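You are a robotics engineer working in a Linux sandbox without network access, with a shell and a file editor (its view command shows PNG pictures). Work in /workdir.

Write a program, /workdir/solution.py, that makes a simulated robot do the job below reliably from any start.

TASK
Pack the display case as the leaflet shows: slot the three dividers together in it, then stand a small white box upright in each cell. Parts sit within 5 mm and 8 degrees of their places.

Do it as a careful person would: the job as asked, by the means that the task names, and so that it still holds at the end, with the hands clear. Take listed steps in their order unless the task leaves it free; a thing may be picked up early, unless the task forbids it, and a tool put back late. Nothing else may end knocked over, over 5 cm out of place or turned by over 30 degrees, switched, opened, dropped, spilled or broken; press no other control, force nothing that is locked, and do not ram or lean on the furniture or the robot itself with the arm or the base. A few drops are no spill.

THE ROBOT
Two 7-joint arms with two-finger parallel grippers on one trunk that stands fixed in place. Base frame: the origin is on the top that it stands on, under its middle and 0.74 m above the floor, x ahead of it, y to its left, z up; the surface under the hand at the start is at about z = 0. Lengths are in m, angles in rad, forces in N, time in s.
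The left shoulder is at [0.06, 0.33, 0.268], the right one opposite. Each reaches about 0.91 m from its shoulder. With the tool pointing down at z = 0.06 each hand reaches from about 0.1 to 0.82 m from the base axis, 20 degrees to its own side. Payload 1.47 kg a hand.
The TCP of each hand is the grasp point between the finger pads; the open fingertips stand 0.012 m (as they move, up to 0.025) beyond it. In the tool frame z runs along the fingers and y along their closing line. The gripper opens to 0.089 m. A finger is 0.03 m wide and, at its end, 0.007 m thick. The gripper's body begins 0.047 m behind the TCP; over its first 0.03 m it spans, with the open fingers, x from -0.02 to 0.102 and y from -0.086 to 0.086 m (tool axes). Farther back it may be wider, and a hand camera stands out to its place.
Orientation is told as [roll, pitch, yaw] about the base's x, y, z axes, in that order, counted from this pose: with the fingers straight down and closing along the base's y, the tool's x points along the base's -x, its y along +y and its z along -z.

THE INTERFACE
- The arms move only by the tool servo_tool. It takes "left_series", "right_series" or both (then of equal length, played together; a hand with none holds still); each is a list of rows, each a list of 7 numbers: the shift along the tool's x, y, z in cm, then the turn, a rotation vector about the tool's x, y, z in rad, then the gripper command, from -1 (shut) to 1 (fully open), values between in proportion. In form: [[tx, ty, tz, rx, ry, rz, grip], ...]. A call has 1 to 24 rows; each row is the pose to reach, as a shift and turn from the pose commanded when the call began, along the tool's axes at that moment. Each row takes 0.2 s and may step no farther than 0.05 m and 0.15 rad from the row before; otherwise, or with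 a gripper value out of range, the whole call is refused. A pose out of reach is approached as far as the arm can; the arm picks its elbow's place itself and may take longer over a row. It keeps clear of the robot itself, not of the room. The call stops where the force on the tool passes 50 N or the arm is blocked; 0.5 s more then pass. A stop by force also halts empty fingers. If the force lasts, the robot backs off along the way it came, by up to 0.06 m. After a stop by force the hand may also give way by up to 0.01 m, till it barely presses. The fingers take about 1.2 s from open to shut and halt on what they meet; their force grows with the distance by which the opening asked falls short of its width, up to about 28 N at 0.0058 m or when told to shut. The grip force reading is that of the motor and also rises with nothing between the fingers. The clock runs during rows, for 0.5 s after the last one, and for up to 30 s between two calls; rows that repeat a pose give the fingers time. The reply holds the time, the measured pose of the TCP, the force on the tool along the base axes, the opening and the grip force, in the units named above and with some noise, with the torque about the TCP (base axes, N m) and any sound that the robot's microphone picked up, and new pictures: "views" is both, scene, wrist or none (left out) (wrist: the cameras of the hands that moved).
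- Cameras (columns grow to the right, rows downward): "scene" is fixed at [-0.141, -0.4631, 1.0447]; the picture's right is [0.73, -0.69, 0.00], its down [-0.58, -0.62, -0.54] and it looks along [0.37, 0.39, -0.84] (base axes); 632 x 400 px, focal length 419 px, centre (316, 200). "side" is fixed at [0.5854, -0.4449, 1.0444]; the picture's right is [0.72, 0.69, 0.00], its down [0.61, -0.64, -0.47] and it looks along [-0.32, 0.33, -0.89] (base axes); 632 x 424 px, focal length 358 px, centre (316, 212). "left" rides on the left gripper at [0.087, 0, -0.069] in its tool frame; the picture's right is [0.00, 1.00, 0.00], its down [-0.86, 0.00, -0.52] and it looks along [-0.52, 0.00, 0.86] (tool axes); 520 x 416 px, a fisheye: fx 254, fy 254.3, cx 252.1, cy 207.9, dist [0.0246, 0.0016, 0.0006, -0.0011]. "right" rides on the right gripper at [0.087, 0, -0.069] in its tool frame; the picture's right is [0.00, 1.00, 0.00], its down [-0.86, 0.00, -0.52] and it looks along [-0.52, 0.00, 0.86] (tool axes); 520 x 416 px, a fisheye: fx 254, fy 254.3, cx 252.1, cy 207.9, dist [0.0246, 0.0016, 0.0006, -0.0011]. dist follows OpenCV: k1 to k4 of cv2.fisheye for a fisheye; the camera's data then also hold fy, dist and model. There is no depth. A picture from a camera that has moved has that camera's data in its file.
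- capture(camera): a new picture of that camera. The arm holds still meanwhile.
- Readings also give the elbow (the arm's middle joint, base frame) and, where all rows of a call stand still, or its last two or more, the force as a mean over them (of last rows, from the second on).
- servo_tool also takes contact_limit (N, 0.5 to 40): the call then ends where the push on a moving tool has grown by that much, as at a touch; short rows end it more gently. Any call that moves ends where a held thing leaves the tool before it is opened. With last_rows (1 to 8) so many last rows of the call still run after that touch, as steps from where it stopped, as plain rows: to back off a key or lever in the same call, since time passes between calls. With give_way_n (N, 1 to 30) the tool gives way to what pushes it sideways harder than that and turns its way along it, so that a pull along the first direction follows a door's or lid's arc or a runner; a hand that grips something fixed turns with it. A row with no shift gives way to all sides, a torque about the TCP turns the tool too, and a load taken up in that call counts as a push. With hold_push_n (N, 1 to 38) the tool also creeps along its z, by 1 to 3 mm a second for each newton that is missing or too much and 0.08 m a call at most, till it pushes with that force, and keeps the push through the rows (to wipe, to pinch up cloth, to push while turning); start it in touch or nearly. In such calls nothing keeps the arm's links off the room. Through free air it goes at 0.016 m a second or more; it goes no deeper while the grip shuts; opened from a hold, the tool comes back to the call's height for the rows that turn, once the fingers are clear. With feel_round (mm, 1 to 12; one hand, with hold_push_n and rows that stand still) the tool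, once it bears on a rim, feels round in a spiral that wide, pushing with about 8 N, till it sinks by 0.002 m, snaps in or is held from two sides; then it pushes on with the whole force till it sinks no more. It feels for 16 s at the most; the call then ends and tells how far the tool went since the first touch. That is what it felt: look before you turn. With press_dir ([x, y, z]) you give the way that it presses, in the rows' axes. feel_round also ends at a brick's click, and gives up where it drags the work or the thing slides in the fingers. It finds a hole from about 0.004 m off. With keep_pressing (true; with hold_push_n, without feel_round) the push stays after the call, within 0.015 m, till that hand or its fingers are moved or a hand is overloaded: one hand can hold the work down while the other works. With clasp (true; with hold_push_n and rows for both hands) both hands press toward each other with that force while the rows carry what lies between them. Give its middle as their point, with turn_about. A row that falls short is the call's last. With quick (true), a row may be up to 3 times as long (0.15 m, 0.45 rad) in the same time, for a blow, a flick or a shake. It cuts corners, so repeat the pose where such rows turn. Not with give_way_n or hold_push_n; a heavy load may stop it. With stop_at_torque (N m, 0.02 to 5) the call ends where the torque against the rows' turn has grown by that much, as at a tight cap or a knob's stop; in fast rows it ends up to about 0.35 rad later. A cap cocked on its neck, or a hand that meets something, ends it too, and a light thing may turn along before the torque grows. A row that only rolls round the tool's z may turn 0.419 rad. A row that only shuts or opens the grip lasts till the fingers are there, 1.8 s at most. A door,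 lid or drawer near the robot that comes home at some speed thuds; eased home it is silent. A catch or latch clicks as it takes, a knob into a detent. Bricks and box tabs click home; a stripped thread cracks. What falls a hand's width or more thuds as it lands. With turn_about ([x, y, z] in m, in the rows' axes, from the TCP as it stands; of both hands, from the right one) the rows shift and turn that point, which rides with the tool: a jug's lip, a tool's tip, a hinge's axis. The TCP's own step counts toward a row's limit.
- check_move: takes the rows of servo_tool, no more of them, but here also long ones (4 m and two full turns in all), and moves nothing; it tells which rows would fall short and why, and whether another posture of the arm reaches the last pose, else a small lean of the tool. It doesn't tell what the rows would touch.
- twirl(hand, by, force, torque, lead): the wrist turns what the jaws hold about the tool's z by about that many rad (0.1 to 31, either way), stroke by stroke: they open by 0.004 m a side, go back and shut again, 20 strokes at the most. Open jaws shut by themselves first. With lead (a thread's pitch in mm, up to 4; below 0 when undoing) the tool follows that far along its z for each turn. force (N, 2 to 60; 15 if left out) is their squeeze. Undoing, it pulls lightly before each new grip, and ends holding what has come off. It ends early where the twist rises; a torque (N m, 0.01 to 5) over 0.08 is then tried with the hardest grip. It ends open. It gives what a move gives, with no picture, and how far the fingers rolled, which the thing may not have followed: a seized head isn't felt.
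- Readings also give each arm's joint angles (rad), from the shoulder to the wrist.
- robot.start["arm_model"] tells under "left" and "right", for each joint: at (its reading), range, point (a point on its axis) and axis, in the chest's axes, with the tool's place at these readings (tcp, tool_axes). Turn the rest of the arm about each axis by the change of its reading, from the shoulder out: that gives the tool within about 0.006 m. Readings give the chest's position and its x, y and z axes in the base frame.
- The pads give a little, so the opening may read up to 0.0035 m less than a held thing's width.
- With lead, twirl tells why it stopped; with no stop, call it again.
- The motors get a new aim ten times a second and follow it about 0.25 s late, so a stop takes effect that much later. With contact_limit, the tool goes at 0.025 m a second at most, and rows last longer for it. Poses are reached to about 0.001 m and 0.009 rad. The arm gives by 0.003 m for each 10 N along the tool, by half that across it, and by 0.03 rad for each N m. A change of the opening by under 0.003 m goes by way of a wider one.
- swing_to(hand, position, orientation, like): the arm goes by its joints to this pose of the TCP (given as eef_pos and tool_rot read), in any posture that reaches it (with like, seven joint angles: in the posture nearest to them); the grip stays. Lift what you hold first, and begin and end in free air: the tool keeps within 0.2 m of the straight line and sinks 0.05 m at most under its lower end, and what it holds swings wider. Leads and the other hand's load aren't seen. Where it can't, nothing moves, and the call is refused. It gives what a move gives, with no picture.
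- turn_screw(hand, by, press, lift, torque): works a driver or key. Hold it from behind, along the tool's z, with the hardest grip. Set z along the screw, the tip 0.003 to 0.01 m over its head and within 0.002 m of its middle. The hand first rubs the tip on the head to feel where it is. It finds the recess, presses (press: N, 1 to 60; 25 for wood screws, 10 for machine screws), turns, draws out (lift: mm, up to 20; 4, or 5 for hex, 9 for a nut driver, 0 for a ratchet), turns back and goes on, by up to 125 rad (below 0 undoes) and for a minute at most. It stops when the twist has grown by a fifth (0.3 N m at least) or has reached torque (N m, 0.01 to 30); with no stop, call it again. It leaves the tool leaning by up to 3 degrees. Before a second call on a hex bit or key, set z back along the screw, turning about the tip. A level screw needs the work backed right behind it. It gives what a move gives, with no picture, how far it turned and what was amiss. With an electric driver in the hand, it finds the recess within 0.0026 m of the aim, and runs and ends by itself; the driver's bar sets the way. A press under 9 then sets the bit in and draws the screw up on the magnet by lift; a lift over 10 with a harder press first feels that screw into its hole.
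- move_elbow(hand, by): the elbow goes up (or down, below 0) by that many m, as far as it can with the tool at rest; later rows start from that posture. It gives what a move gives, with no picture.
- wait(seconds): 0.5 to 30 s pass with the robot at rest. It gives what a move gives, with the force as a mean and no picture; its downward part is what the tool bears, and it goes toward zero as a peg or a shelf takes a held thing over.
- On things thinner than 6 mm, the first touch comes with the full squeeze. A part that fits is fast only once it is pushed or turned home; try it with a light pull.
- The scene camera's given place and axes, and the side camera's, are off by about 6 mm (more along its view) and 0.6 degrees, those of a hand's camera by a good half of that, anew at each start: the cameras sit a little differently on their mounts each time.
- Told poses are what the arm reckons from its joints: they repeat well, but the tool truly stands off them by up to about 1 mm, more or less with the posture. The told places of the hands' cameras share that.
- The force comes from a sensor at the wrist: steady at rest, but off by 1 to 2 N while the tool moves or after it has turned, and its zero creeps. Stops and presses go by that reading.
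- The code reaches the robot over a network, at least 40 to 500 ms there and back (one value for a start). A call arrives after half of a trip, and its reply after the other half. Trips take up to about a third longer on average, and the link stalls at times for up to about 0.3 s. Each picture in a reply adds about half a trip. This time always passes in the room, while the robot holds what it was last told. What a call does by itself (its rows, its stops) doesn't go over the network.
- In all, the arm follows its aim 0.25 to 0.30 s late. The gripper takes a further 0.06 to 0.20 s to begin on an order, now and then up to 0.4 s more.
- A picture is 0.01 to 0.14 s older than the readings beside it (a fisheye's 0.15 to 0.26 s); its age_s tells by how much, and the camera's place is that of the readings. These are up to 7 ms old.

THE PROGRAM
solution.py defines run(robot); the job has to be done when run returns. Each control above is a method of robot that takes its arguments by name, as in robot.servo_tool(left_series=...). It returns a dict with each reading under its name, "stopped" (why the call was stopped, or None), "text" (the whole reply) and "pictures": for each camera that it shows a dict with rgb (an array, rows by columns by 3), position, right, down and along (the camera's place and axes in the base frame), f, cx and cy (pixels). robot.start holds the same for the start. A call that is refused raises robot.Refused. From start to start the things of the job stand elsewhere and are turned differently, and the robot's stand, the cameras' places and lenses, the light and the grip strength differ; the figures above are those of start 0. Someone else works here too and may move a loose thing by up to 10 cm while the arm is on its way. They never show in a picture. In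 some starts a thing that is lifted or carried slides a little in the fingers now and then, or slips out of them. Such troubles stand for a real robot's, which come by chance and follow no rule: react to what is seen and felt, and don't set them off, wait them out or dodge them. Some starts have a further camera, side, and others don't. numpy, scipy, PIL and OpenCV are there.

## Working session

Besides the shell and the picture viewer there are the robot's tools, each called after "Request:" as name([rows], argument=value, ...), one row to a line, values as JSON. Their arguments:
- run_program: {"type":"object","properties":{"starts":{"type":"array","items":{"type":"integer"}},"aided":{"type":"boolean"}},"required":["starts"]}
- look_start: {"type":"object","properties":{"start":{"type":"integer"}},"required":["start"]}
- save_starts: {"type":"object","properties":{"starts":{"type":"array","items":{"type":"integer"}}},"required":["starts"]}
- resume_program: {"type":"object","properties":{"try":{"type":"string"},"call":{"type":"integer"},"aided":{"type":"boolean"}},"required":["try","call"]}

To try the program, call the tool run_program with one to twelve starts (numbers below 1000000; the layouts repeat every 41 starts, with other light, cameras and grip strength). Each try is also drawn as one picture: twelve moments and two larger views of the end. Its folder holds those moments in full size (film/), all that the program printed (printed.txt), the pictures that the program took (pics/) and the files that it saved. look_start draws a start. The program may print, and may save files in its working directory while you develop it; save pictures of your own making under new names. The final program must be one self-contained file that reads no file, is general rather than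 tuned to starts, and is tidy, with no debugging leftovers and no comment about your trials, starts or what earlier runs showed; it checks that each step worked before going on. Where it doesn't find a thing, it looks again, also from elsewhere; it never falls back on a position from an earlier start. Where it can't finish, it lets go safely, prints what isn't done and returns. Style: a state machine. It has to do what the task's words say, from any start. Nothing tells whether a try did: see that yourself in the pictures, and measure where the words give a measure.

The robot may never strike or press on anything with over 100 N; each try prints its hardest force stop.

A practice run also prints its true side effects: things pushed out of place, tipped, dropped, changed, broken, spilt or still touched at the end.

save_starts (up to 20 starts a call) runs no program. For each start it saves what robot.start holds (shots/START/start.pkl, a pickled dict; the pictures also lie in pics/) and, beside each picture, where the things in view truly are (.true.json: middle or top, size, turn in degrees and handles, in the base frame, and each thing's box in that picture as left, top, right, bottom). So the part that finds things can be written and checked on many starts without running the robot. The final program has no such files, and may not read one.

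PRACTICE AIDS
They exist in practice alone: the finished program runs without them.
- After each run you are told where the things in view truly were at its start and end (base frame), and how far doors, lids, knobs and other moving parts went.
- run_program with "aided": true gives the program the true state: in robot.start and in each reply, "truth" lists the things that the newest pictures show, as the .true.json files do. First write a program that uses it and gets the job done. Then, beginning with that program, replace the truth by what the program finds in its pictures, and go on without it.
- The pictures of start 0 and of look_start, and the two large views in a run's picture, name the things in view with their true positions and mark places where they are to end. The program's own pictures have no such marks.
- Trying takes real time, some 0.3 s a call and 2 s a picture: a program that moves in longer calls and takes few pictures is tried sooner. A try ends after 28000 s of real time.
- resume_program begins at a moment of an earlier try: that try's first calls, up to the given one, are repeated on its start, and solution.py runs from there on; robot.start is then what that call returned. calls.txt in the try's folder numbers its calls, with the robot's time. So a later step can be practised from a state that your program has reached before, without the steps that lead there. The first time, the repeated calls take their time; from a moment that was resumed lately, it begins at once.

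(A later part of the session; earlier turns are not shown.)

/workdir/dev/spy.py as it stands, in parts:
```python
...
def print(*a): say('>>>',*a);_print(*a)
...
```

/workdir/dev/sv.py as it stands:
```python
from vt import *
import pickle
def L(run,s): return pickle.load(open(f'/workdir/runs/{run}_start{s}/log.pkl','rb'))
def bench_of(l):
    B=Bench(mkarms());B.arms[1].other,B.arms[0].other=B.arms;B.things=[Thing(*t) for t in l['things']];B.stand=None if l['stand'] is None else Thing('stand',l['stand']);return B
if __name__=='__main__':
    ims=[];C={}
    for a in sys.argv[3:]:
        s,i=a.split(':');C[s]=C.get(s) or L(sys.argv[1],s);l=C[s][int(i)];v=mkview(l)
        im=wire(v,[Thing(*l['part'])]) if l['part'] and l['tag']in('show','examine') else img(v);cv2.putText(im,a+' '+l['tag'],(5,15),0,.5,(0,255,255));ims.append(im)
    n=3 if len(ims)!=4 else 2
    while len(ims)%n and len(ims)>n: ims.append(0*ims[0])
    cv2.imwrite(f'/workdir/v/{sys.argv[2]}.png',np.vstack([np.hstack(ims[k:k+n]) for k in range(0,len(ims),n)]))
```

Request:
run_program(starts=[136,137,138,139,140,141,142,143,144,145,146,147], aided=true)

```text
start 136: the program ran to its end; ended at 1624 s after 896 calls; force stops 0; side effects: none; picture: runs/047_start136/film.png
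truly, at the start (base frame, m): short divider middle [0.178, 0.255, 0.052], turned -98.0 degrees; long divider middle [0.24, 0.247, 0.052], turned -98.0 degrees; long divider middle [0.301, 0.238, 0.052], turned -98.0 degrees; small white box middle [0.092, -0.148, 0.058], turned -55.0 degrees; small white box middle [0.116, -0.524, 0.058], turned 153.0 degrees; small white box middle [0.409, -0.377, 0.058], turned 84.0 degrees; small white box middle [0.211, -0.412, 0.058], turned 16.0 degrees; small white box middle [0.281, -0.288, 0.058], turned -170.0 degrees; small white box middle [0.394, -0.563, 0.058], turned 40.0 degrees; leaflet middle [0.534, -0.063, 0.133], turned -89.0 degrees; display case middle [0.285, -0.05, 0.04], turned -90.0 degrees
truly, at the end (base frame, m): short divider middle [0.286, -0.05, 0.047], turned -180.0 degrees; long divider middle [0.315, -0.05, 0.047], turned -90.0 degrees; long divider middle [0.453, 0.039, 0.038], turned 91.0 degrees; small white box middle [0.092, -0.148, 0.058], turned -55.0 degrees; small white box middle [0.116, -0.524, 0.058], turned 153.0 degrees; small white box middle [0.409, -0.377, 0.058], turned 84.0 degrees; small white box middle [0.211, -0.412, 0.058], turned 16.0 degrees; small white box middle [0.281, -0.288, 0.058], turned -170.0 degrees; small white box middle [0.394, -0.563, 0.058], turned 40.0 degrees
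Setback: the short divider is not in the fingers, which stand 0 mm apart
Setback: the short divider is not in the fingers, which stand 0 mm apart
Setback: the long divider is not in the fingers, which stand 0 mm apart
Setback: the long divider is not in the fingers, which stand 0 mm apart
Setback: the long divider is not in the fingers, which stand 71 mm apart
Not in place: the near long divider, the far left box, the far right box, the near left box, the near right box, the middle left box, the middle right box.

start 137: the program ran to its end; ended at 1779 s after 921 calls; force stops 0; side effects: none; picture: runs/047_start137/film.png
truly, at the start (base frame, m): short divider middle [0.197, 0.463, 0.052], turned -117.0 degrees; long divider middle [0.252, 0.435, 0.052], turned -117.0 degrees; long divider middle [0.307, 0.406, 0.052], turned -117.0 degrees; small white box middle [0.11, -0.121, 0.058], turned 77.0 degrees; small white box middle [0.255, -0.374, 0.058], turned -99.0 degrees; small white box middle [0.3, -0.161, 0.058], turned 45.0 degrees; small white box middle [0.349, -0.309, 0.058], turned 75.0 degrees; small white box middle [0.441, -0.103, 0.058], turned -94.0 degrees; small white box middle [0.449, -0.308, 0.058], turned 96.0 degrees; leaflet middle [0.616, 0.156, 0.133], turned -86.0 degrees; display case middle [0.285, 0.1, 0.04], turned -90.0 degrees; divider stand middle [0.252, 0.435, 0.015], turned -117.0 degrees; marker pen middle [0.62, -0.47, 0.009], turned -25.0 degrees
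truly, at the end (base frame, m): short divider middle [0.285, 0.1, 0.047], turned 0.0 degrees; long divider middle [0.315, 0.076, 0.093], turned -98.0 degrees; long divider middle [0.314, 0.101, 0.047], turned -89.0 degrees; small white box middle [0.11, -0.121, 0.058], turned 77.0 degrees; small white box middle [0.255, -0.374, 0.058], turned -99.0 degrees; small white box middle [0.3, -0.161, 0.058], turned 45.0 degrees; small white box middle [0.349, -0.309, 0.058], turned 75.0 degrees; small white box middle [0.441, -0.103, 0.058], turned -94.0 degrees; small white box middle [0.449, -0.308, 0.058], turned 96.0 degrees; display case middle [0.285, 0.1, 0.04], turned -90.0 degrees; leaflet middle [0.616, 0.156, 0.133], turned -86.0 degrees; divider stand middle [0.254, 0.433, 0.015], turned -117.0 degrees
Setback: the short divider is not in the fingers, which stand 0 mm apart
Setback: the short divider is not in the fingers, which stand 0 mm apart
Setback: the long divider is not in the fingers, which stand 0 mm apart
Setback: the long divider is not in the fingers, which stand 0 mm apart
Setback: the long divider is not in the fingers, which stand 0 mm apart
Setback: the long divider is not in the fingers, which stand 13 mm apart
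Setback: the long divider is not in the fingers, which stand 13 mm apart
Setback: the long divider is not in the fingers, which stand 0 mm apart
Setback: the long divider is not in the fingers, which stand 0 mm apart
Setback: the long divider is not in the fingers, which stand 71 mm apart

start 138: the program ran to its end; ended at 1529 s after 880 calls; force stops 0; side effects: cocktail box is still touched; picture: runs/047_start138/film.png
truly, at the start (base frame, m): short divider middle [0.281, 0.119, 0.052], turned -112.0 degrees; long divider middle [0.338, 0.096, 0.052], turned -112.0 degrees; long divider middle [0.395, 0.072, 0.052], turned -112.0 degrees; small white box middle [0.457, -0.463, 0.058], turned 178.0 degrees; small white box middle [0.065, -0.48, 0.058], turned -49.0 degrees; small white box middle [0.233, -0.455, 0.058], turned -12.0 degrees; small white box middle [0.328, -0.676, 0.058], turned -75.0 degrees; small white box middle [0.436, -0.554, 0.058], turned 16.0 degrees; small white box middle [0.112, -0.694, 0.058], turned -141.0 degrees; leaflet middle [0.592, -0.191, 0.133], turned -90.0 degrees; divider stand middle [0.338, 0.096, 0.015], turned -112.0 degrees; display case middle [0.285, -0.25, 0.04], turned -90.0 degrees; masking tape middle [0.62, 0.32, 0.013], turned -90.0 degrees
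truly, at the end (base frame, m): short divider middle [0.285, -0.251, 0.047], turned -180.0 degrees; long divider middle [0.313, -0.251, 0.047], turned -89.0 degrees; long divider middle [0.256, -0.25, 0.047], turned -90.0 degrees; small white box middle [0.457, -0.463, 0.058], turned 178.0 degrees; small white box middle [0.065, -0.48, 0.058], turned -49.0 degrees; small white box middle [0.233, -0.455, 0.058], turned -12.0 degrees; small white box middle [0.328, -0.676, 0.058], turned -75.0 degrees; small white box middle [0.436, -0.554, 0.202], turned 16.0 degrees; small white box middle [0.112, -0.694, 0.058], turned -141.0 degrees; marker pen middle [0.62, -0.82, 0.009], turned -25.0 degrees; display case middle [0.285, -0.251, 0.04], turned -90.0 degrees; leaflet middle [0.592, -0.191, 0.133], turned -90.0 degrees
Setback: the short divider is not in the fingers, which stand 0 mm apart
Setback: the right hand met something on its way to the short divider
Setback: the short divider is not in the fingers, which stand 0 mm apart
Setback: the long divider is not in the fingers, which stand 0 mm apart
Setback: the long divider is not in the fingers, which stand 0 mm apart
Setback: the long divider is not in the fingers, which stand 0 mm apart
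Setback: the long divider is not in the fingers, which stand 0 mm apart
Setback: the long divider is not in the fingers, which stand 0 mm apart

start 139: the program ran to its end; ended at 1723 s after 971 calls; force stops 0; side effects: cross divider is still touched; picture: runs/047_start139/film.png
truly, at the start (base frame, m): short divider middle [0.245, 0.557, 0.052], turned -86.0 degrees; long divider middle [0.307, 0.561, 0.052], turned -86.0 degrees; long divider middle [0.369, 0.564, 0.052], turned -86.0 degrees; small white box middle [0.15, -0.134, 0.058], turned -94.0 degrees; small white box middle [0.283, -0.187, 0.058], turned -119.0 degrees; small white box middle [0.45, 0.292, 0.058], turned -104.0 degrees; small white box middle [0.297, -0.034, 0.058], turned -174.0 degrees; small white box middle [0.423, -0.109, 0.058], turned -92.0 degrees; small white box middle [0.525, -0.101, 0.058], turned -103.0 degrees; divider stand middle [0.307, 0.561, 0.015], turned -86.0 degrees; display case middle [0.285, 0.25, 0.04], turned -90.0 degrees; leaflet middle [0.633, 0.224, 0.133], turned -90.0 degrees
truly, at the end (base frame, m): short divider middle [0.286, 0.25, 0.047], turned 0.0 degrees; long divider middle [0.314, 0.25, 0.047], turned -90.0 degrees; long divider middle [0.329, 0.029, 0.299], turned -151.0 degrees; small white box middle [0.15, -0.134, 0.058], turned -94.0 degrees; small white box middle [0.283, -0.187, 0.058], turned -119.0 degrees; small white box middle [0.45, 0.292, 0.058], turned -104.0 degrees; small white box middle [0.297, -0.034, 0.058], turned -174.0 degrees; small white box middle [0.423, -0.109, 0.058], turned -92.0 degrees; small white box middle [0.525, -0.101, 0.058], turned -103.0 degrees; display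 case middle [0.286, 0.25, 0.04], turned -90.0 degrees; leaflet middle [0.633, 0.224, 0.133], turned -90.0 degrees
Setback: the short divider is not in the fingers, which stand 0 mm apart
Setback: the short divider is not in the fingers, which stand 0 mm apart
Setback: the long divider is not in the fingers, which stand 0 mm apart
Setback: the long divider is not in the fingers, which stand 0 mm apart
Setback: the long divider is not in the fingers, which stand 0 mm apart
Setback: the long divider is not in the fingers, which stand 0 mm apart
Setback: the far long divider does not go in
Setback: the long divider is not in the fingers, which stand 0 mm apart
Setback: the long divider is not in the fingers, which stand 0 mm apart

start 140: the program ran to its end; ended at 1830 s after 1055 calls; force stops 0; side effects: spine divider is still touched; picture: runs/047_start140/film.png
truly, at the start (base frame, m): short divider middle [0.195, 0.565, 0.052], turned -68.0 degrees; long divider middle [0.252, 0.588, 0.052], turned -68.0 degrees; long divider middle [0.31, 0.611, 0.052], turned -68.0 degrees; small white box middle [0.134, -0.034, 0.058], turned -128.0 degrees; small white box middle [0.152, -0.206, 0.058], turned 104.0 degrees; small white box middle [0.255, -0.004, 0.058], turned -81.0 degrees; small white box middle [0.28, -0.171, 0.058], turned -61.0 degrees; small white box middle [0.419, -0.145, 0.058], turned 22.0 degrees; small white box middle [0.416, -0.289, 0.058], turned 15.0 degrees; leaflet middle [0.55, 0.183, 0.133], turned -99.0 degrees; divider stand middle [0.252, 0.588, 0.015], turned -68.0 degrees; display case middle [0.285, 0.25, 0.04], turned -90.0 degrees
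truly, at the end (base frame, m): short divider middle [0.349, 0.328, 0.146], turned 5.0 degrees; long divider middle [0.252, 0.588, 0.052], turned -68.0 degrees; long divider middle [0.31, 0.611, 0.052], turned -68.0 degrees; small white box middle [0.134, -0.034, 0.058], turned -128.0 degrees; small white box middle [0.152, -0.206, 0.058], turned 104.0 degrees; small white box middle [0.255, -0.004, 0.058], turned -81.0 degrees; small white box middle [0.28, -0.171, 0.058], turned -61.0 degrees; small white box middle [0.419, -0.145, 0.058], turned 22.0 degrees; small white box middle [0.416, -0.289, 0.058], turned 15.0 degrees; display case middle [0.345, 0.317, 0.069], turned -82.0 degrees; leaflet middle [0.55, 0.183, 0.133], turned -99.0 degrees; divider stand middle [0.252, 0.588, 0.015], turned -68.0 degrees
Setback: the short divider is not in the fingers, which stand 0 mm apart
Setback: the short divider is not in the fingers, which stand 0 mm apart
Setback: the short divider is not in the fingers, which stand 6 mm apart
Setback: the short divider is not in the fingers, which stand 6 mm apart
Setback: the right hand met something on its way to the short divider
Setback: the right hand met something on its way to the short divider
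Setback: the short divider does not go in
Setback: the short divider has slid in the fingers
Setback: the short divider does not go in
Setback: the short divider does not go in
Setback: the short divider does not go in

start 141: the program ran to its end; ended at 1688 s after 900 calls; force stops 0; side effects: cocktail box is still touched; picture: runs/047_start141/film.png
truly, at the start (base frame, m): short divider middle [0.155, 0.122, 0.052], turned -127.0 degrees; long divider middle [0.205, 0.085, 0.052], turned -127.0 degrees; long divider middle [0.254, 0.048, 0.052], turned -127.0 degrees; small white box middle [0.07, -0.553, 0.058], turned -54.0 degrees; small white box middle [0.305, -0.639, 0.058], turned -97.0 degrees; small white box middle [0.31, -0.482, 0.058], turned -39.0 degrees; small white box middle [0.445, -0.626, 0.058], turned -6.0 degrees; small white box middle [0.454, -0.495, 0.058], turned -59.0 degrees; small white box middle [0.431, -0.722, 0.058], turned -172.0 degrees; leaflet middle [0.613, -0.119, 0.133], turned -96.0 degrees; divider stand middle [0.205, 0.085, 0.015], turned -127.0 degrees; display case middle [0.285, -0.25, 0.04], turned -90.0 degrees
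truly, at the end (base frame, m): short divider middle [0.286, -0.249, 0.047], turned 0.0 degrees; long divider middle [0.314, -0.249, 0.047], turned -90.0 degrees; long divider middle [0.257, -0.248, 0.047], turned 90.0 degrees; small white box middle [0.07, -0.553, 0.058], turned -54.0 degrees; small white box middle [0.305, -0.639, 0.058], turned -97.0 degrees; small white box middle [0.31, -0.482, 0.058], turned -39.0 degrees; small white box middle [0.445, -0.626, 0.058], turned -6.0 degrees; small white box middle [0.453, -0.495, 0.203], turned -59.0 degrees; small white box middle [0.431, -0.722, 0.058], turned -172.0 degrees; display case middle [0.286, -0.249, 0.04], turned -90.0 degrees; leaflet middle [0.613, -0.119, 0.133], turned -96.0 degrees; marker pen middle [0.62, -0.82, 0.009], turned -25.0 degrees
Setback: the short divider is not in the fingers, which stand 0 mm apart
Setback: the short divider is not in the fingers, which stand 0 mm apart
Setback: the long divider is not in the fingers, which stand 0 mm apart
Setback: the long divider is not in the fingers, which stand 0 mm apart
Setback: the long divider is not in the fingers, which stand 0 mm apart
Setback: the long divider is not in the fingers, which stand 0 mm apart
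Setback: the long divider is not in the fingers, which stand 0 mm apart

start 142: the program ran to its end; ended at 1747 s after 628 calls; force stops 0; side effects: none; picture: runs/047_start142/film.png
truly, at the start (base frame, m): short divider middle [0.178, 0.518, 0.052], turned -68.0 degrees; long divider middle [0.235, 0.542, 0.052], turned -68.0 degrees; long divider middle [0.293, 0.565, 0.052], turned -68.0 degrees; small white box middle [0.106, 0.131, 0.058], turned 15.0 degrees; small white box middle [0.092, -0.087, 0.058], turned -93.0 degrees; small white box middle [0.265, -0.058, 0.058], turned 106.0 degrees; small white box middle [0.365, -0.218, 0.058], turned -64.0 degrees; small white box middle [0.526, 0.051, 0.058], turned -79.0 degrees; small white box middle [0.525, -0.176, 0.058], turned -62.0 degrees; leaflet middle [0.566, 0.385, 0.133], turned -77.0 degrees; display case middle [0.285, 0.25, 0.04], turned -90.0 degrees; divider stand middle [0.235, 0.542, 0.015], turned -68.0 degrees
truly, at the end (base frame, m): short divider middle [0.317, 0.083, 0.016], turned -180.0 degrees; long divider middle [0.237, 0.542, 0.052], turned -68.0 degrees; long divider middle [0.293, 0.565, 0.052], turned -68.0 degrees; small white box middle [0.106, 0.131, 0.058], turned 15.0 degrees; small white box middle [0.092, -0.087, 0.058], turned -93.0 degrees; small white box middle [0.264, -0.06, 0.058], turned 107.0 degrees; small white box middle [0.365, -0.218, 0.058], turned -64.0 degrees; small white box middle [0.526, 0.051, 0.058], turned -79.0 degrees; small white box middle [0.525, -0.176, 0.058], turned -62.0 degrees; display case middle [0.284, 0.251, 0.04], turned -90.0 degrees; leaflet middle [0.566, 0.385, 0.133], turned -77.0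 degrees
Setback: the short divider is not in the fingers, which stand 0 mm apart
Setback: the short divider is not in the fingers, which stand 0 mm apart

start 143: the program ran to its end; ended at 1832 s after 868 calls; force stops 0; side effects: none; picture: runs/047_start143/film.png
truly, at the start (base frame, m): short divider middle [0.182, 0.538, 0.052], turned -76.0 degrees; long divider middle [0.242, 0.553, 0.052], turned -76.0 degrees; long divider middle [0.303, 0.568, 0.052], turned -76.0 degrees; small white box middle [0.177, 0.038, 0.058], turned -145.0 degrees; small white box middle [0.107, -0.133, 0.058], turned 56.0 degrees; small white box middle [0.338, -0.004, 0.058], turned -95.0 degrees; small white box middle [0.306, -0.195, 0.058], turned -119.0 degrees; small white box middle [0.49, -0.012, 0.058], turned -16.0 degrees; small white box middle [0.437, -0.212, 0.058], turned 68.0 degrees; leaflet middle [0.555, 0.302, 0.133], turned -81.0 degrees; display case middle [0.285, 0.25, 0.04], turned -90.0 degrees; divider stand middle [0.242, 0.553, 0.015], turned -76.0 degrees
truly, at the end (base frame, m): short divider middle [0.286, 0.25, 0.047], turned -180.0 degrees; long divider middle [0.314, 0.249, 0.047], turned 90.0 degrees; long divider middle [0.257, 0.25, 0.047], turned -90.0 degrees; small white box middle [0.175, 0.039, 0.058], turned -143.0 degrees; small white box middle [0.107, -0.133, 0.058], turned 56.0 degrees; small white box middle [0.338, -0.005, 0.058], turned -95.0 degrees; small white box middle [0.306, -0.195, 0.058], turned -119.0 degrees; small white box middle [0.49, -0.012, 0.058], turned -16.0 degrees; small white box middle [0.437, -0.212, 0.058], turned 68.0 degrees; display case middle [0.285,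 0.25, 0.04], turned -90.0 degrees; leaflet middle [0.555, 0.302, 0.133], turned -81.0 degrees; divider stand middle [0.242, 0.553, 0.015], turned -75.0 degrees
Setback: the short divider is not in the fingers, which stand 0 mm apart
Setback: the short divider is not in the fingers, which stand 0 mm apart
Setback: the long divider is not in the fingers, which stand 0 mm apart
Setback: the long divider is not in the fingers, which stand 0 mm apart
Setback: the long divider is not in the fingers, which stand 0 mm apart
Setback: the long divider is not in the fingers, which stand 0 mm apart
Setback: the long divider is not in the fingers, which stand 71 mm apart
Setback: the long divider is not in the fingers, which stand 73 mm apart
Setback: the long divider is not in the fingers, which stand 0 mm apart

start 144: the program ran to its end; ended at 1712 s after 864 calls; force stops 0; side effects: cross divider is still touched; picture: runs/047_start144/film.png
truly, at the start (base frame, m): short divider middle [0.318, 0.604, 0.052], turned -101.0 degrees; long divider middle [0.379, 0.592, 0.052], turned -101.0 degrees; long divider middle [0.44, 0.58, 0.052], turned -101.0 degrees; small white box middle [0.079, 0.119, 0.058], turned -5.0 degrees; small white box middle [0.114, -0.145, 0.058], turned -44.0 degrees; small white box middle [0.253, -0.024, 0.058], turned 161.0 degrees; small white box middle [0.385, -0.009, 0.058], turned 64.0 degrees; small white box middle [0.45, 0.277, 0.058], turned -84.0 degrees; small white box middle [0.436, -0.18, 0.058], turned -68.0 degrees; display case middle [0.285, 0.25, 0.04], turned -90.0 degrees; leaflet middle [0.607, 0.284, 0.133], turned -92.0 degrees; divider stand middle [0.379, 0.592, 0.015], turned -101.0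 degrees
truly, at the end (base frame, m): short divider middle [0.284, 0.25, 0.047], turned 0.0 degrees; long divider middle [0.313, 0.25, 0.047], turned -90.0 degrees; long divider middle [0.33, -0.029, 0.3], turned 151.0 degrees; small white box middle [0.079, 0.119, 0.058], turned -5.0 degrees; small white box middle [0.114, -0.145, 0.058], turned -44.0 degrees; small white box middle [0.253, -0.024, 0.058], turned 161.0 degrees; small white box middle [0.385, -0.009, 0.058], turned 64.0 degrees; small white box middle [0.45, 0.277, 0.058], turned -84.0 degrees; small white box middle [0.436, -0.18, 0.058], turned -68.0 degrees; display case middle [0.285, 0.251, 0.04], turned -90.0 degrees
Setback: the short divider is not in the fingers, which stand 0 mm apart
Setback: the short divider is not in the fingers, which stand 0 mm apart
Setback: the long divider is not in the fingers, which stand 0 mm apart
Setback: the long divider is not in the fingers, which stand 0 mm apart
Setback: the long divider is not in the fingers, which stand 0 mm apart
Setback: the long divider is not in the fingers, which stand 0 mm apart
Setback: the long divider is not in the fingers, which stand 0 mm apart

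start 145: the program ran to its end; ended at 1558 s after 841 calls; force stops 0; side effects: cocktail box is still touched; picture: runs/047_start145/film.png
truly, at the start (base frame, m): short divider middle [0.229, 0.377, 0.052], turned -63.0 degrees; long divider middle [0.285, 0.405, 0.052], turned -63.0 degrees; long divider middle [0.34, 0.434, 0.052], turned -63.0 degrees; small white box middle [0.354, -0.014, 0.058], turned 86.0 degrees; small white box middle [0.206, -0.301, 0.058], turned -50.0 degrees; small white box middle [0.275, -0.154, 0.058], turned 40.0 degrees; small white box middle [0.471, -0.335, 0.058], turned -146.0 degrees; small white box middle [0.449, -0.189, 0.058], turned -74.0 degrees; small white box middle [0.043, -0.158, 0.058], turned -170.0 degrees; leaflet middle [0.532, 0.116, 0.133], turned -89.0 degrees; display case middle [0.185, 0.1, 0.04], turned -90.0 degrees; divider stand middle [0.285, 0.405, 0.015], turned -63.0 degrees
truly, at the end (base frame, m): short divider middle [0.184, 0.099, 0.047], turned 180.0 degrees; long divider middle [0.156, 0.098, 0.047], turned -90.0 degrees; long divider middle [0.213, 0.098, 0.047], turned 90.0 degrees; small white box middle [0.354, -0.014, 0.058], turned 86.0 degrees; small white box middle [0.206, -0.301, 0.058], turned -50.0 degrees; small white box middle [0.275, -0.154, 0.058], turned 40.0 degrees; small white box middle [0.471, -0.335, 0.058], turned -146.0 degrees; small white box middle [0.449, -0.189, 0.058], turned -74.0 degrees; small white box middle [0.042, -0.158, 0.202], turned -170.0 degrees; display case middle [0.185, 0.099, 0.04], turned -90.0 degrees
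Setback: the short divider is not in the fingers, which stand 0 mm apart
Setback: the short divider is not in the fingers, which stand 0 mm apart
Setback: the long divider is not in the fingers, which stand 0 mm apart
Setback: the long divider is not in the fingers, which stand 0 mm apart
Setback: the long divider is not in the fingers, which stand 0 mm apart
Setback: the long divider is not in the fingers, which stand 0 mm apart
Setback: the long divider is not in the fingers, which stand 0 mm apart

start 146: the program ran to its end; ended at 1760 s after 891 calls; force stops 0; side effects: none; picture: runs/047_start146/film.png
truly, at the start (base frame, m): short divider middle [0.16, 0.588, 0.052], turned -115.0 degrees; long divider middle [0.217, 0.563, 0.052], turned -115.0 degrees; long divider middle [0.273, 0.537, 0.052], turned -115.0 degrees; small white box middle [0.116, 0.041, 0.058], turned -76.0 degrees; small white box middle [0.2, -0.174, 0.058], turned 161.0 degrees; small white box middle [0.447, 0.191, 0.058], turned -105.0 degrees; small white box middle [0.328, -0.185, 0.058], turned -86.0 degrees; small white box middle [0.314, -0.022, 0.058], turned -68.0 degrees; small white box middle [0.544, -0.029, 0.058], turned 79.0 degrees; leaflet middle [0.604, 0.302, 0.133], turned -90.0 degrees; display case middle [0.285, 0.25, 0.04], turned -90.0 degrees; divider stand middle [0.217, 0.563, 0.015], turned -115.0 degrees
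truly, at the end (base frame, m): short divider middle [0.286, 0.25, 0.047], turned 0.0 degrees; long divider middle [0.315, 0.25, 0.047], turned -90.0 degrees; long divider middle [0.479, 0.081, 0.025], turned -108.0 degrees; small white box middle [0.116, 0.041, 0.058], turned -76.0 degrees; small white box middle [0.2, -0.174, 0.058], turned 161.0 degrees; small white box middle [0.446, 0.192, 0.058], turned -105.0 degrees; small white box middle [0.328, -0.185, 0.058], turned -86.0 degrees; small white box middle [0.314, -0.022, 0.058], turned -68.0 degrees; small white box middle [0.544, -0.029, 0.058], turned 79.0 degrees
Setback: the short divider is not in the fingers, which stand 0 mm apart
Setback: the short divider is not in the fingers, which stand 0 mm apart
Setback: the long divider is not in the fingers, which stand 0 mm apart
Setback: the long divider is not where it was
Setback: the long divider is not in the fingers, which stand 0 mm apart
Setback: the long divider is not in the fingers, which stand 0 mm apart
Setback: the long divider is not in the fingers, which stand 0 mm apart
No hand can get at the fallen long divider.
Not in place: the near long divider, the far left box, the far right box, the near left box, the near right box, the middle left box, the middle right box.

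start 147: the program ran to its end; ended at 1693 s after 1134 calls; force stops 0; side effects: spine divider is still touched; picture: runs/047_start147/film.png
truly, at the start (base frame, m): short divider middle [0.258, 0.35, 0.052], turned -116.0 degrees; long divider middle [0.314, 0.323, 0.052], turned -116.0 degrees; long divider middle [0.37, 0.296, 0.052], turned -116.0 degrees; small white box middle [0.103, -0.209, 0.058], turned 13.0 degrees; small white box middle [0.214, -0.485, 0.058], turned 57.0 degrees; small white box middle [0.3, -0.249, 0.058], turned 156.0 degrees; small white box middle [0.351, -0.425, 0.058], turned -90.0 degrees; small white box middle [0.438, -0.251, 0.058], turned -125.0 degrees; small white box middle [0.514, -0.408, 0.058], turned 35.0 degrees; leaflet middle [0.611, 0.038, 0.133], turned -91.0 degrees; display case middle [0.285, 0.0, 0.04], turned -90.0 degrees; marker pen middle [0.62, -0.57, 0.009], turned -25.0 degrees
truly, at the end (base frame, m): short divider middle [0.289, 0.0, 0.069], turned 0.0 degrees; long divider middle [0.315, 0.323, 0.052], turned -116.0 degrees; long divider middle [0.37, 0.296, 0.052], turned -116.0 degrees; small white box middle [0.103, -0.209, 0.058], turned 13.0 degrees; small white box middle [0.214, -0.485, 0.058], turned 57.0 degrees; small white box middle [0.3, -0.249, 0.058], turned 156.0 degrees; small white box middle [0.351, -0.425, 0.058], turned -90.0 degrees; small white box middle [0.438, -0.251, 0.058], turned -125.0 degrees; small white box middle [0.514, -0.408, 0.058], turned 35.0 degrees; display case middle [0.254, 0.043, 0.062], turned -176.0 degrees; divider stand middle [0.314, 0.323, 0.015], turned -116.0 degrees; leaflet middle [0.611, 0.038, 0.133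], turned -91.0 degrees
Setback: the short divider is not in the fingers, which stand 0 mm apart
Setback: the short divider is not in the fingers, which stand 0 mm apart
Setback: the short divider does not go in
Setback: the short divider does not go in
Setback: the short divider does not go in
Setback: the short divider does not go in
Setback: the short divider does not go in
Setback: the short divider does not go in
Setback: the short divider does not go in
Setback: the short divider does not go in
Setback: the short divider does not go in
Setback: the short divider does not go in
Setback: the short divider does not go in
Setback: the short divider does not go in
Setback: the short divider has slid in the fingers
```

```bash
cd /workdir/dev; cp bak10/solution_046.py ../solution.py; for s in 136 137 138 139 140 141 142 143 144 145 146 147; do f=../runs/047_start$s/out.txt; echo $s drops $(grep -c ^DROP $f) press $(grep -c " press " $f) seize $(grep -c "rescue seize" $f) drag $(grep -c "rescue drag" $f) setb $(grep -c Setback $f) $(tail -3 $f | cut -c1-60 | tr '\n' '|'); done
```

```text
136 drops 4 press 2 seize 4 drag 0 setb 5 >>> Not in place: the near long divider, the far left box, t|1624 #167 finish left -> None|real s 2114 cpu 371|
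137 drops 7 press 2 seize 10 drag 0 setb 10 1779 #133 examine right -> judge|DONE TIME|real s 2212 cpu 272|
138 drops 7 press 3 seize 8 drag 0 setb 8 1495 #121 choose the far left box right cost 0.0 lean 0.0 of|DONE ok|real s 1874 cpu 207|
139 drops 6 press 2 seize 8 drag 0 setb 9 1723 #137 show left -> level|DONE TIME|real s 2222 cpu 276|
140 drops 2 press 0 seize 6 drag 0 setb 11 1821 #135 level left -> bring|DONE TIME|real s 2202 cpu 189|
141 drops 7 press 3 seize 7 drag 0 setb 7 1663 #118 choose the far left box right cost 0.0 lean 0.0 of|DONE ok|real s 1958 cpu 189|
142 drops 2 press 0 seize 1 drag 13 setb 2 1747 #95 drag right -> examine|DONE TIME|real s 2230 cpu 555|
143 drops 7 press 3 seize 9 drag 0 setb 9 1832 #125 press misses 0|DONE TIME|real s 2201 cpu 286|
144 drops 7 press 2 seize 7 drag 0 setb 7 1712 #123 show right -> level|DONE TIME|real s 2201 cpu 304|
145 drops 7 press 3 seize 7 drag 0 setb 7 1528 #116 choose the far left box left cost 0.0 lean 0.0 off|DONE ok|real s 2046 cpu 221|
146 drops 6 press 2 seize 5 drag 4 setb 7 >>> Not in place: the near long divider, the far left box, t|1760 #135 finish right -> None|real s 2210 cpu 346|
147 drops 2 press 0 seize 2 drag 0 setb 15 hold #148 0.67 [ 0.6 1.1 -2.7 2.5 -0.3]|DONE TIME|real s 2204 cpu 162|
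```

```bash
cd /workdir/dev; for s in 147 140; do echo == $s; grep -v "^   miss\|^   hold" ../runs/047_start$s/out.txt | awk '/^DROP/{n++} n>=2' | head -$([ $s = 147 ] && echo 26 || echo 70) | grep -v "recover left\|recover right\|search" | cut -c1-150; done
```

```text
== 147
DROP short divider 3 of 4 [277.1   0.2]
>>> Setback: the short divider is not in the fingers, which stand 0 mm apart
   found short divider 0.48 [281. -14.  63.] tilt 8 err [-2.  -0.7  0.9 -0.9]
   found short divider 0.49 [283. -15.  60.] tilt 8 err [-0.4 -2.1 -2.3 -0.7]
   found short divider 0.46 [285. -14.  63.] tilt 10 err [ 2.3 -1.2  1.   1.3]
356 #38 examine right -> judge
356 #38 rescue seize right first 0 cost 0.1 slant 0.2 at [10.   0.  38.5] suits True
385 #38 seize right -> lift_out
394 #38 lift_out right -> regrasp
394 #38 regrasp right -> show
   found short divider 0.58 [337. -34. 300.] tilt 15 err [-0.3 -0.6  0.6 -0.4]
   corrected [1.7 0.  2.2] [  0.  -14.6  -0. ] err [-0.4 -0.7  0.6 -0.4]
415 #40 show right -> level
426 #41 level right -> bring
   stop insert row 13 (right hand): the force on the tool change [297.6   0.3 145.7] F [0.4, -0.2, 0.7]
   stop insert row 13 (right hand): the force on the tool change [294.    0.5 146.7] F [-0.1, -0.5, 1.0]
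   stop insert row 14 (right hand): the force on the tool change [299.   -0.8 145.9] F [-0.2, -0.9, 2.2]
>>> Setback: the short divider does not go in
478 #46 regrasp right -> show
   found short divider 0.56 [330. -30. 299.] tilt 15 err [ 0.4 -0.8  0.1 -0.3]
   corrected [ 0.2 -0.1 -0.8] [0.  0.1 0.1] err [ 0.6 -0.5  0.1 -0.3]
493 #48 show right -> level
504 #49 level right -> bring
== 140
DROP short divider 4 of 8 [293.  146.5]
>>> Setback: the short divider is not in the fingers, which stand 0 mm apart
   found short divider 0.67 [293. 101.  39.] tilt 30 err [-0.9 -0.7  1.  -0.5]
   found short divider 0.58 [296. 102.  37.] tilt 31 err [ 1.8 -0.1 -0.9 -0.4]
   found short divider 0.58 [293. 102.  38.] tilt 31 err [-0.8  0.4  0.   0.4]
381 #37 examine right -> judge
381 #37 rescue seize right first 0 cost 1.3 slant 0.1 at [-10.    0.   38.5] suits True
417 #37 seize right -> ease_up
423 #37 ease_up right -> lift_out
>>> Setback: the short divider is not in the fingers, which stand 6 mm apart
   stop recover row 9 (right hand): the force on the tool changed [282.5 117.3 101. ] F [0.3, 0.1, 0.1]
   found short divider 0.62 [294. 111.  55.] tilt 9 err [0.2 0.8 1.9 1.1]
   found short divider 0.38 [295. 110.  57.] tilt 8 err [ 0.9 -0.4  4.4  0.3]
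   found short divider 0.42 [294. 110.  56.] tilt 8 err [-0.2 -0.1  2.6  0.1]
498 #44 examine left -> judge
498 #44 rescue seize right first 0 cost 1.3 slant 0.4 at [-10.    0.   38.5] suits True
544 #44 seize right -> ease_up
550 #44 ease_up right -> lift_out
>>> Setback: the short divider is not in the fingers, which stand 6 mm apart
   stop recover row 12 (right hand): the force on the tool change [304.  108.8 105.2] F [-0.4, -0.4, 0.4]
   found short divider 0.46 [288. 111.  40.] tilt 69 err [-0.7 -0.7  4.5  1.5]
   found short divider 0.47 [290. 111.  37.] tilt 66 err [ 0.6 -0.9  0.7 -1.4]
   found short divider 0.49 [290. 111.  35.] tilt 66 err [ 0.7 -1.2 -0.7 -0.6]
622 #51 examine left -> judge
622 #51 rescue seize right first 1 cost 3.0 slant 0.3 at [-20.   9.   0.] suits False
   stop seize row 21 (right hand): the force on the tool change [268.1 122.3  62.9] F [-0.2, -0.4, 1.1]
>>> Setback: the right hand met something on its way to the short divider
   found short divider 0.49 [290. 110.  37.] tilt 68 err [ 0.6 -2.1  0.7  0.2]
   found short divider 0.48 [291. 110.  32.] tilt 66 err [ 1.7 -1.9 -3.8 -2.5]
   found short divider 0.49 [290. 111.  34.] tilt 67 err [ 0.6 -1.3 -1.7 -1.3]
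729 #58 examine left -> judge
729 #58 rescue seize right first 1 cost 3.0 slant 0.3 at [20. -9.  0.] suits False
   stop seize row 21 (right hand): the force on the tool change [268.1 122.9  62.3] F [0.1, -0.2, 0.9]
>>> Setback: the right hand met something on its way to the short divider
   found short divider 0.46 [290. 112.  36.] tilt 64 err [ 0.9 -1.3  0.3  0.1]
   found short divider 0.47 [289. 111.  36.] tilt 61 err [ 0.4 -2.1 -0.4 -3.1]
   found short divider 0.48 [290. 111.  35.] tilt 63 err [ 0.7 -1.9 -1.3 -1.4]
836 #65 examine left -> judge
836 #65 rescue seize right first 0 cost 3.4 slant 0.9 at [-57.7   0.   42.4] suits False
879 #65 seize right -> ease_up
881 #65 ease_up right -> lift_out
889 #65 lift_out right -> regrasp
889 #65 regrasp right -> show
   found short divider 0.52 [329. -30. 302.] tilt 40 err [ 0.4 -1.2  0.8 -0.3]
   corrected [-0.4 -0.   1.7] [-0.   0.5  0. ] err [ 0.8 -0.5  0.8 -0.3]
904 #67 show right -> hand_over
927 #67 hand_over left -> show
   found short divider 0.50 [333.  31. 301.] tilt 0 err [ 0.5 -0.2 -0.3  0.5]
   corrected [-2.4  0.  -0.4] [-0.   0.7  0. ] err [ 0.3  0.2 -0.3  0.5]
943 #69 show left -> level
956 #70 level left -> bring
   stop insert row 8 (left hand): the force on the tool changed  [339.7 250.2 164.5] F [0.3, 0.0, -0.2]
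   stop insert row 5 (left hand): the force on the tool changed  [336.6 247.7 126.6] F [-0.1, 0.0, 1.4]
   stop insert row 6 (left hand): the force on the tool changed  [342.6 247.7 174. ] F [0.6, -0.3, 1.4]
   stop insert row 6 (left hand): the force on the tool changed  [337.3 252.9 127.2] F [-0.5, 0.0, 1.9]
   stop insert row 5 (left hand): the force on the tool changed  [336.1 249.8 127. ] F [0.2, 0.0, 1.1]
   stop insert row 5 (left hand): the force on the tool changed  [337.2 254.9 127.4] F [-0.6, -0.1, 1.9]
   stop insert row 6 (left hand): the force on the tool changed  [337.8 244.7 126.4] F [0.0, -0.2, 1.7]
   stop insert row 6 (left hand): the force on the tool changed  [336.9 252.3 127.2] F [-0.1, -0.2, 0.6]
>>> Setback: the short divider does not go in
```

```bash
cd /workdir/dev; python - <<'E'
from sv import *
for s in('147','140'):
    Lg=L('047',s);last=None
    for i,l in enumerate(Lg):
        c=[t for t in l['truth'] or [] if t['name']=='display case']
        if c:
            k=(*c[0]['centre'],c[0]['yaw'],c[0]['tilt'])
            if k!=last: print(s,i,l['tag'],k,[(P[:3,3]*1e3).round() for n,P,*_ in l['things'] if n=='case'])
            last=k
E
python sv.py 047 a 147:35 147:37 147:42 140:36 140:43 140:50; grep -n "remeasure" ../runs/047_start14[07]/out.txt
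```

```text
147 3 survey (0.285, 0.0, 0.04, -90.0, 0) []
147 29 show (0.286, 0.001, 0.04, -90.0, 0) [array([285.,   0.,  40.])]
147 39 show (0.3, 0.081, 0.09, 136.0, 26) [array([285.,   0.,  40.])]
147 44 insert (0.294, 0.07, 0.109, 137.0, 53) [array([285.,   0.,  40.])]
147 45 insert (0.301, 0.069, 0.108, 137.0, 52) [array([285.,   0.,  40.])]
147 46 insert (0.302, 0.071, 0.109, 136.0, 52) [array([285.,   0.,  40.])]
147 47 show (0.311, 0.082, 0.09, 136.0, 28) [array([285.,   0.,  40.])]
147 52 insert (0.303, 0.068, 0.109, 135.0, 53) [array([285.,   0.,  40.])]
147 53 insert (0.304, 0.07, 0.109, 135.0, 52) [array([285.,   0.,  40.])]
147 54 insert (0.301, 0.072, 0.108, 137.0, 51) [array([285.,   0.,  40.])]
147 55 show (0.315, 0.085, 0.092, 134.0, 29) [array([285.,   0.,  40.])]
147 60 insert (0.301, 0.073, 0.109, 136.0, 52) [array([285.,   0.,  40.])]
147 61 insert (0.3, 0.075, 0.109, 137.0, 52) [array([285.,   0.,  40.])]
147 62 insert (0.299, 0.075, 0.109, 138.0, 53) [array([285.,   0.,  40.])]
147 63 show (0.313, 0.088, 0.092, 134.0, 30) [array([285.,   0.,  40.])]
147 68 insert (0.297, 0.079, 0.109, 139.0, 53) [array([285.,   0.,  40.])]
147 69 insert (0.276, 0.085, 0.084, 158.0, 29) [array([285.,   0.,  40.])]
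147 70 insert (0.265, 0.087, 0.069, 165.0, 15) [array([285.,   0.,  40.])]
147 71 show (0.265, 0.098, 0.068, 164.0, 0) [array([285.,   0.,  40.])]
147 75 align (0.265, 0.096, 0.068, 164.0, 3) [array([285.,   0.,  40.])]
147 76 insert (0.263, 0.086, 0.072, 167.0, 20) [array([285.,   0.,  40.])]
147 77 insert (0.252, 0.066, 0.063, 177.0, 15) [array([285.,   0.,  40.])]
147 79 show (0.252, 0.065, 0.063, 177.0, 15) [array([285.,   0.,  40.])]
147 84 insert (0.247, 0.055, 0.06, -178.0, 14) [array([285.,   0.,  40.])]
147 85 insert (0.247, 0.056, 0.06, -178.0, 13) [array([285.,   0.,  40.])]
147 86 insert (0.247, 0.055, 0.06, -178.0, 13) [array([285.,   0.,  40.])]
147 87 show (0.246, 0.054, 0.06, -178.0, 14) [array([285.,   0.,  40.])]
147 92 insert (0.247, 0.055, 0.06, -178.0, 13) [array([285.,   0.,  40.])]
147 93 insert (0.248, 0.056, 0.06, -178.0, 12) [array([285.,   0.,  40.])]
147 94 insert (0.247, 0.054, 0.06, -178.0, 14) [array([285.,   0.,  40.])]
147 95 show (0.246, 0.054, 0.06, -178.0, 14) [array([285.,   0.,  40.])]
147 100 insert (0.247, 0.055, 0.06, -178.0, 13) [array([285.,   0.,  40.])]
147 101 insert (0.247, 0.054, 0.06, -178.0, 12) [array([285.,   0.,  40.])]
147 102 insert (0.248, 0.054, 0.06, -178.0, 12) [array([285.,   0.,  40.])]
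147 103 show (0.247, 0.052, 0.06, -178.0, 14) [array([285.,   0.,  40.])]
147 108 insert (0.247, 0.053, 0.06, -178.0, 13) [array([285.,   0.,  40.])]
147 109 insert (0.247, 0.052, 0.06, -178.0, 13) [array([285.,   0.,  40.])]
147 110 insert (0.248, 0.053, 0.06, -178.0, 12) [array([285.,   0.,  40.])]
147 111 show (0.248, 0.051, 0.06, -179.0, 14) [array([285.,   0.,  40.])]
147 116 insert (0.248, 0.052, 0.06, -178.0, 12) [array([285.,   0.,  40.])]
147 117 insert (0.248, 0.052, 0.06, -179.0, 12) [array([285.,   0.,  40.])]
147 118 insert (0.249, 0.052, 0.06, -178.0, 11) [array([285.,   0.,  40.])]
147 119 show (0.247, 0.051, 0.059, -179.0, 14) [array([285.,   0.,  40.])]
147 124 insert (0.248, 0.052, 0.06, -179.0, 12) [array([285.,   0.,  40.])]
147 125 insert (0.248, 0.051, 0.059, -179.0, 12) [array([285.,   0.,  40.])]
147 126 insert (0.247, 0.05, 0.059, -179.0, 13) [array([285.,   0.,  40.])]
147 127 show (0.247, 0.049, 0.059, -179.0, 13) [array([285.,   0.,  40.])]
147 132 insert (0.248, 0.05, 0.059, -179.0, 12) [array([285.,   0.,  40.])]
147 133 insert (0.25, 0.05, 0.059, -179.0, 11) [array([285.,   0.,  40.])]
147 134 insert (0.251, 0.05, 0.061, -180.0, 11) [array([285.,   0.,  40.])]
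147 135 show (0.252, 0.043, 0.062, -177.0, 11) [array([285.,   0.,  40.])]
147 141 show (0.253, 0.043, 0.062, -177.0, 11) [array([285.,   0.,  40.])]
147 148 insert (0.254, 0.043, 0.062, -176.0, 11) [array([285.,   0.,  40.])]
140 6 survey (0.285, 0.25, 0.04, -90.0, 0) []
140 28 show (0.286, 0.25, 0.04, -90.0, 0) [array([285., 250.,  40.])]
140 38 search (0.285, 0.237, 0.055, -90.0, 7) [array([285., 250.,  40.])]
140 45 search (0.294, 0.256, 0.068, -90.0, 0) [array([285., 250.,  40.])]
140 52 search (0.295, 0.257, 0.068, -90.0, 0) [array([285., 250.,  40.])]
140 59 search (0.297, 0.256, 0.068, -91.0, 0) [array([285., 250.,  40.])]
140 67 show (0.298, 0.281, 0.068, -92.0, 0) [array([285., 250.,  40.])]
140 72 align (0.296, 0.28, 0.069, -92.0, 3) [array([285., 250.,  40.])]
140 73 insert (0.291, 0.277, 0.07, -92.0, 9) [array([285., 250.,  40.])]
140 74 insert (0.284, 0.271, 0.055, -90.0, 7) [array([285., 250.,  40.])]
140 75 insert (0.285, 0.271, 0.055, -90.0, 7) [array([285., 250.,  40.])]
140 76 insert (0.285, 0.27, 0.055, -90.0, 7) [array([285., 250.,  40.])]
140 77 insert (0.284, 0.27, 0.055, -90.0, 7) [array([285., 250.,  40.])]
140 78 insert (0.284, 0.269, 0.055, -90.0, 7) [array([285., 250.,  40.])]
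140 80 insert (0.285, 0.269, 0.055, -90.0, 7) [array([285., 250.,  40.])]
140 81 remeasure_case (0.284, 0.269, 0.055, -90.0, 7) [array([285., 250.,  40.])]
140 89 insert (0.284, 0.266, 0.055, -90.0, 7) [array([288., 264.,  40.])]
140 90 insert (0.286, 0.265, 0.057, -90.0, 8) [array([288., 264.,  40.])]
140 91 insert (0.294, 0.282, 0.058, -101.0, 8) [array([288., 264.,  40.])]
140 92 insert (0.284, 0.282, 0.057, -102.0, 8) [array([288., 264.,  40.])]
140 93 show (0.283, 0.282, 0.057, -102.0, 8) [array([288., 264.,  40.])]
140 98 insert (0.284, 0.282, 0.057, -102.0, 8) [array([288., 264.,  40.])]
140 99 insert (0.283, 0.282, 0.057, -102.0, 8) [array([288., 264.,  40.])]
140 100 insert (0.283, 0.281, 0.057, -101.0, 8) [array([288., 264.,  40.])]
140 101 insert (0.282, 0.279, 0.057, -100.0, 8) [array([288., 264.,  40.])]
140 102 insert (0.288, 0.276, 0.058, -94.0, 8) [array([288., 264.,  40.])]
140 103 insert (0.279, 0.275, 0.057, -95.0, 7) [array([288., 264.,  40.])]
140 104 insert (0.281, 0.272, 0.057, -97.0, 8) [array([288., 264.,  40.])]
140 105 insert (0.289, 0.279, 0.058, -94.0, 8) [array([288., 264.,  40.])]
140 106 remeasure_case (0.357, 0.333, 0.067, -87.0, 8) [array([288., 264.,  40.])]
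140 114 insert (0.35, 0.329, 0.066, -87.0, 8) [array([350., 328.,  40.])]
140 115 insert (0.347, 0.327, 0.067, -86.0, 7) [array([350., 328.,  40.])]
140 116 insert (0.355, 0.326, 0.067, -85.0, 7) [array([350., 328.,  40.])]
140 117 show (0.355, 0.327, 0.066, -85.0, 7) [array([350., 328.,  40.])]
140 122 insert (0.351, 0.326, 0.067, -85.0, 7) [array([350., 328.,  40.])]
140 123 insert (0.348, 0.325, 0.067, -84.0, 7) [array([350., 328.,  40.])]
140 124 insert (0.355, 0.324, 0.067, -83.0, 7) [array([350., 328.,  40.])]
140 125 insert (0.357, 0.324, 0.067, -83.0, 7) [array([350., 328.,  40.])]
140 126 insert (0.347, 0.321, 0.065, -85.0, 7) [array([350., 328.,  40.])]
140 127 insert (0.346, 0.321, 0.065, -85.0, 7) [array([350., 328.,  40.])]
140 128 insert (0.348, 0.32, 0.066, -84.0, 7) [array([350., 328.,  40.])]
140 129 show (0.348, 0.32, 0.065, -83.0, 7) [array([350., 328.,  40.])]
140 137 align (0.345, 0.317, 0.069, -82.0, 8) [array([350., 328.,  40.])]
../runs/047_start140/out.txt:101:1124 #80 recover left -> remeasure_case
../runs/047_start140/out.txt:102:1149 #83 remeasure_case left -> regrasp
../runs/047_start140/out.txt:140:1417 #105 recover left -> remeasure_case
../runs/047_start140/out.txt:141:1442 #108 remeasure_case left -> regrasp
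```

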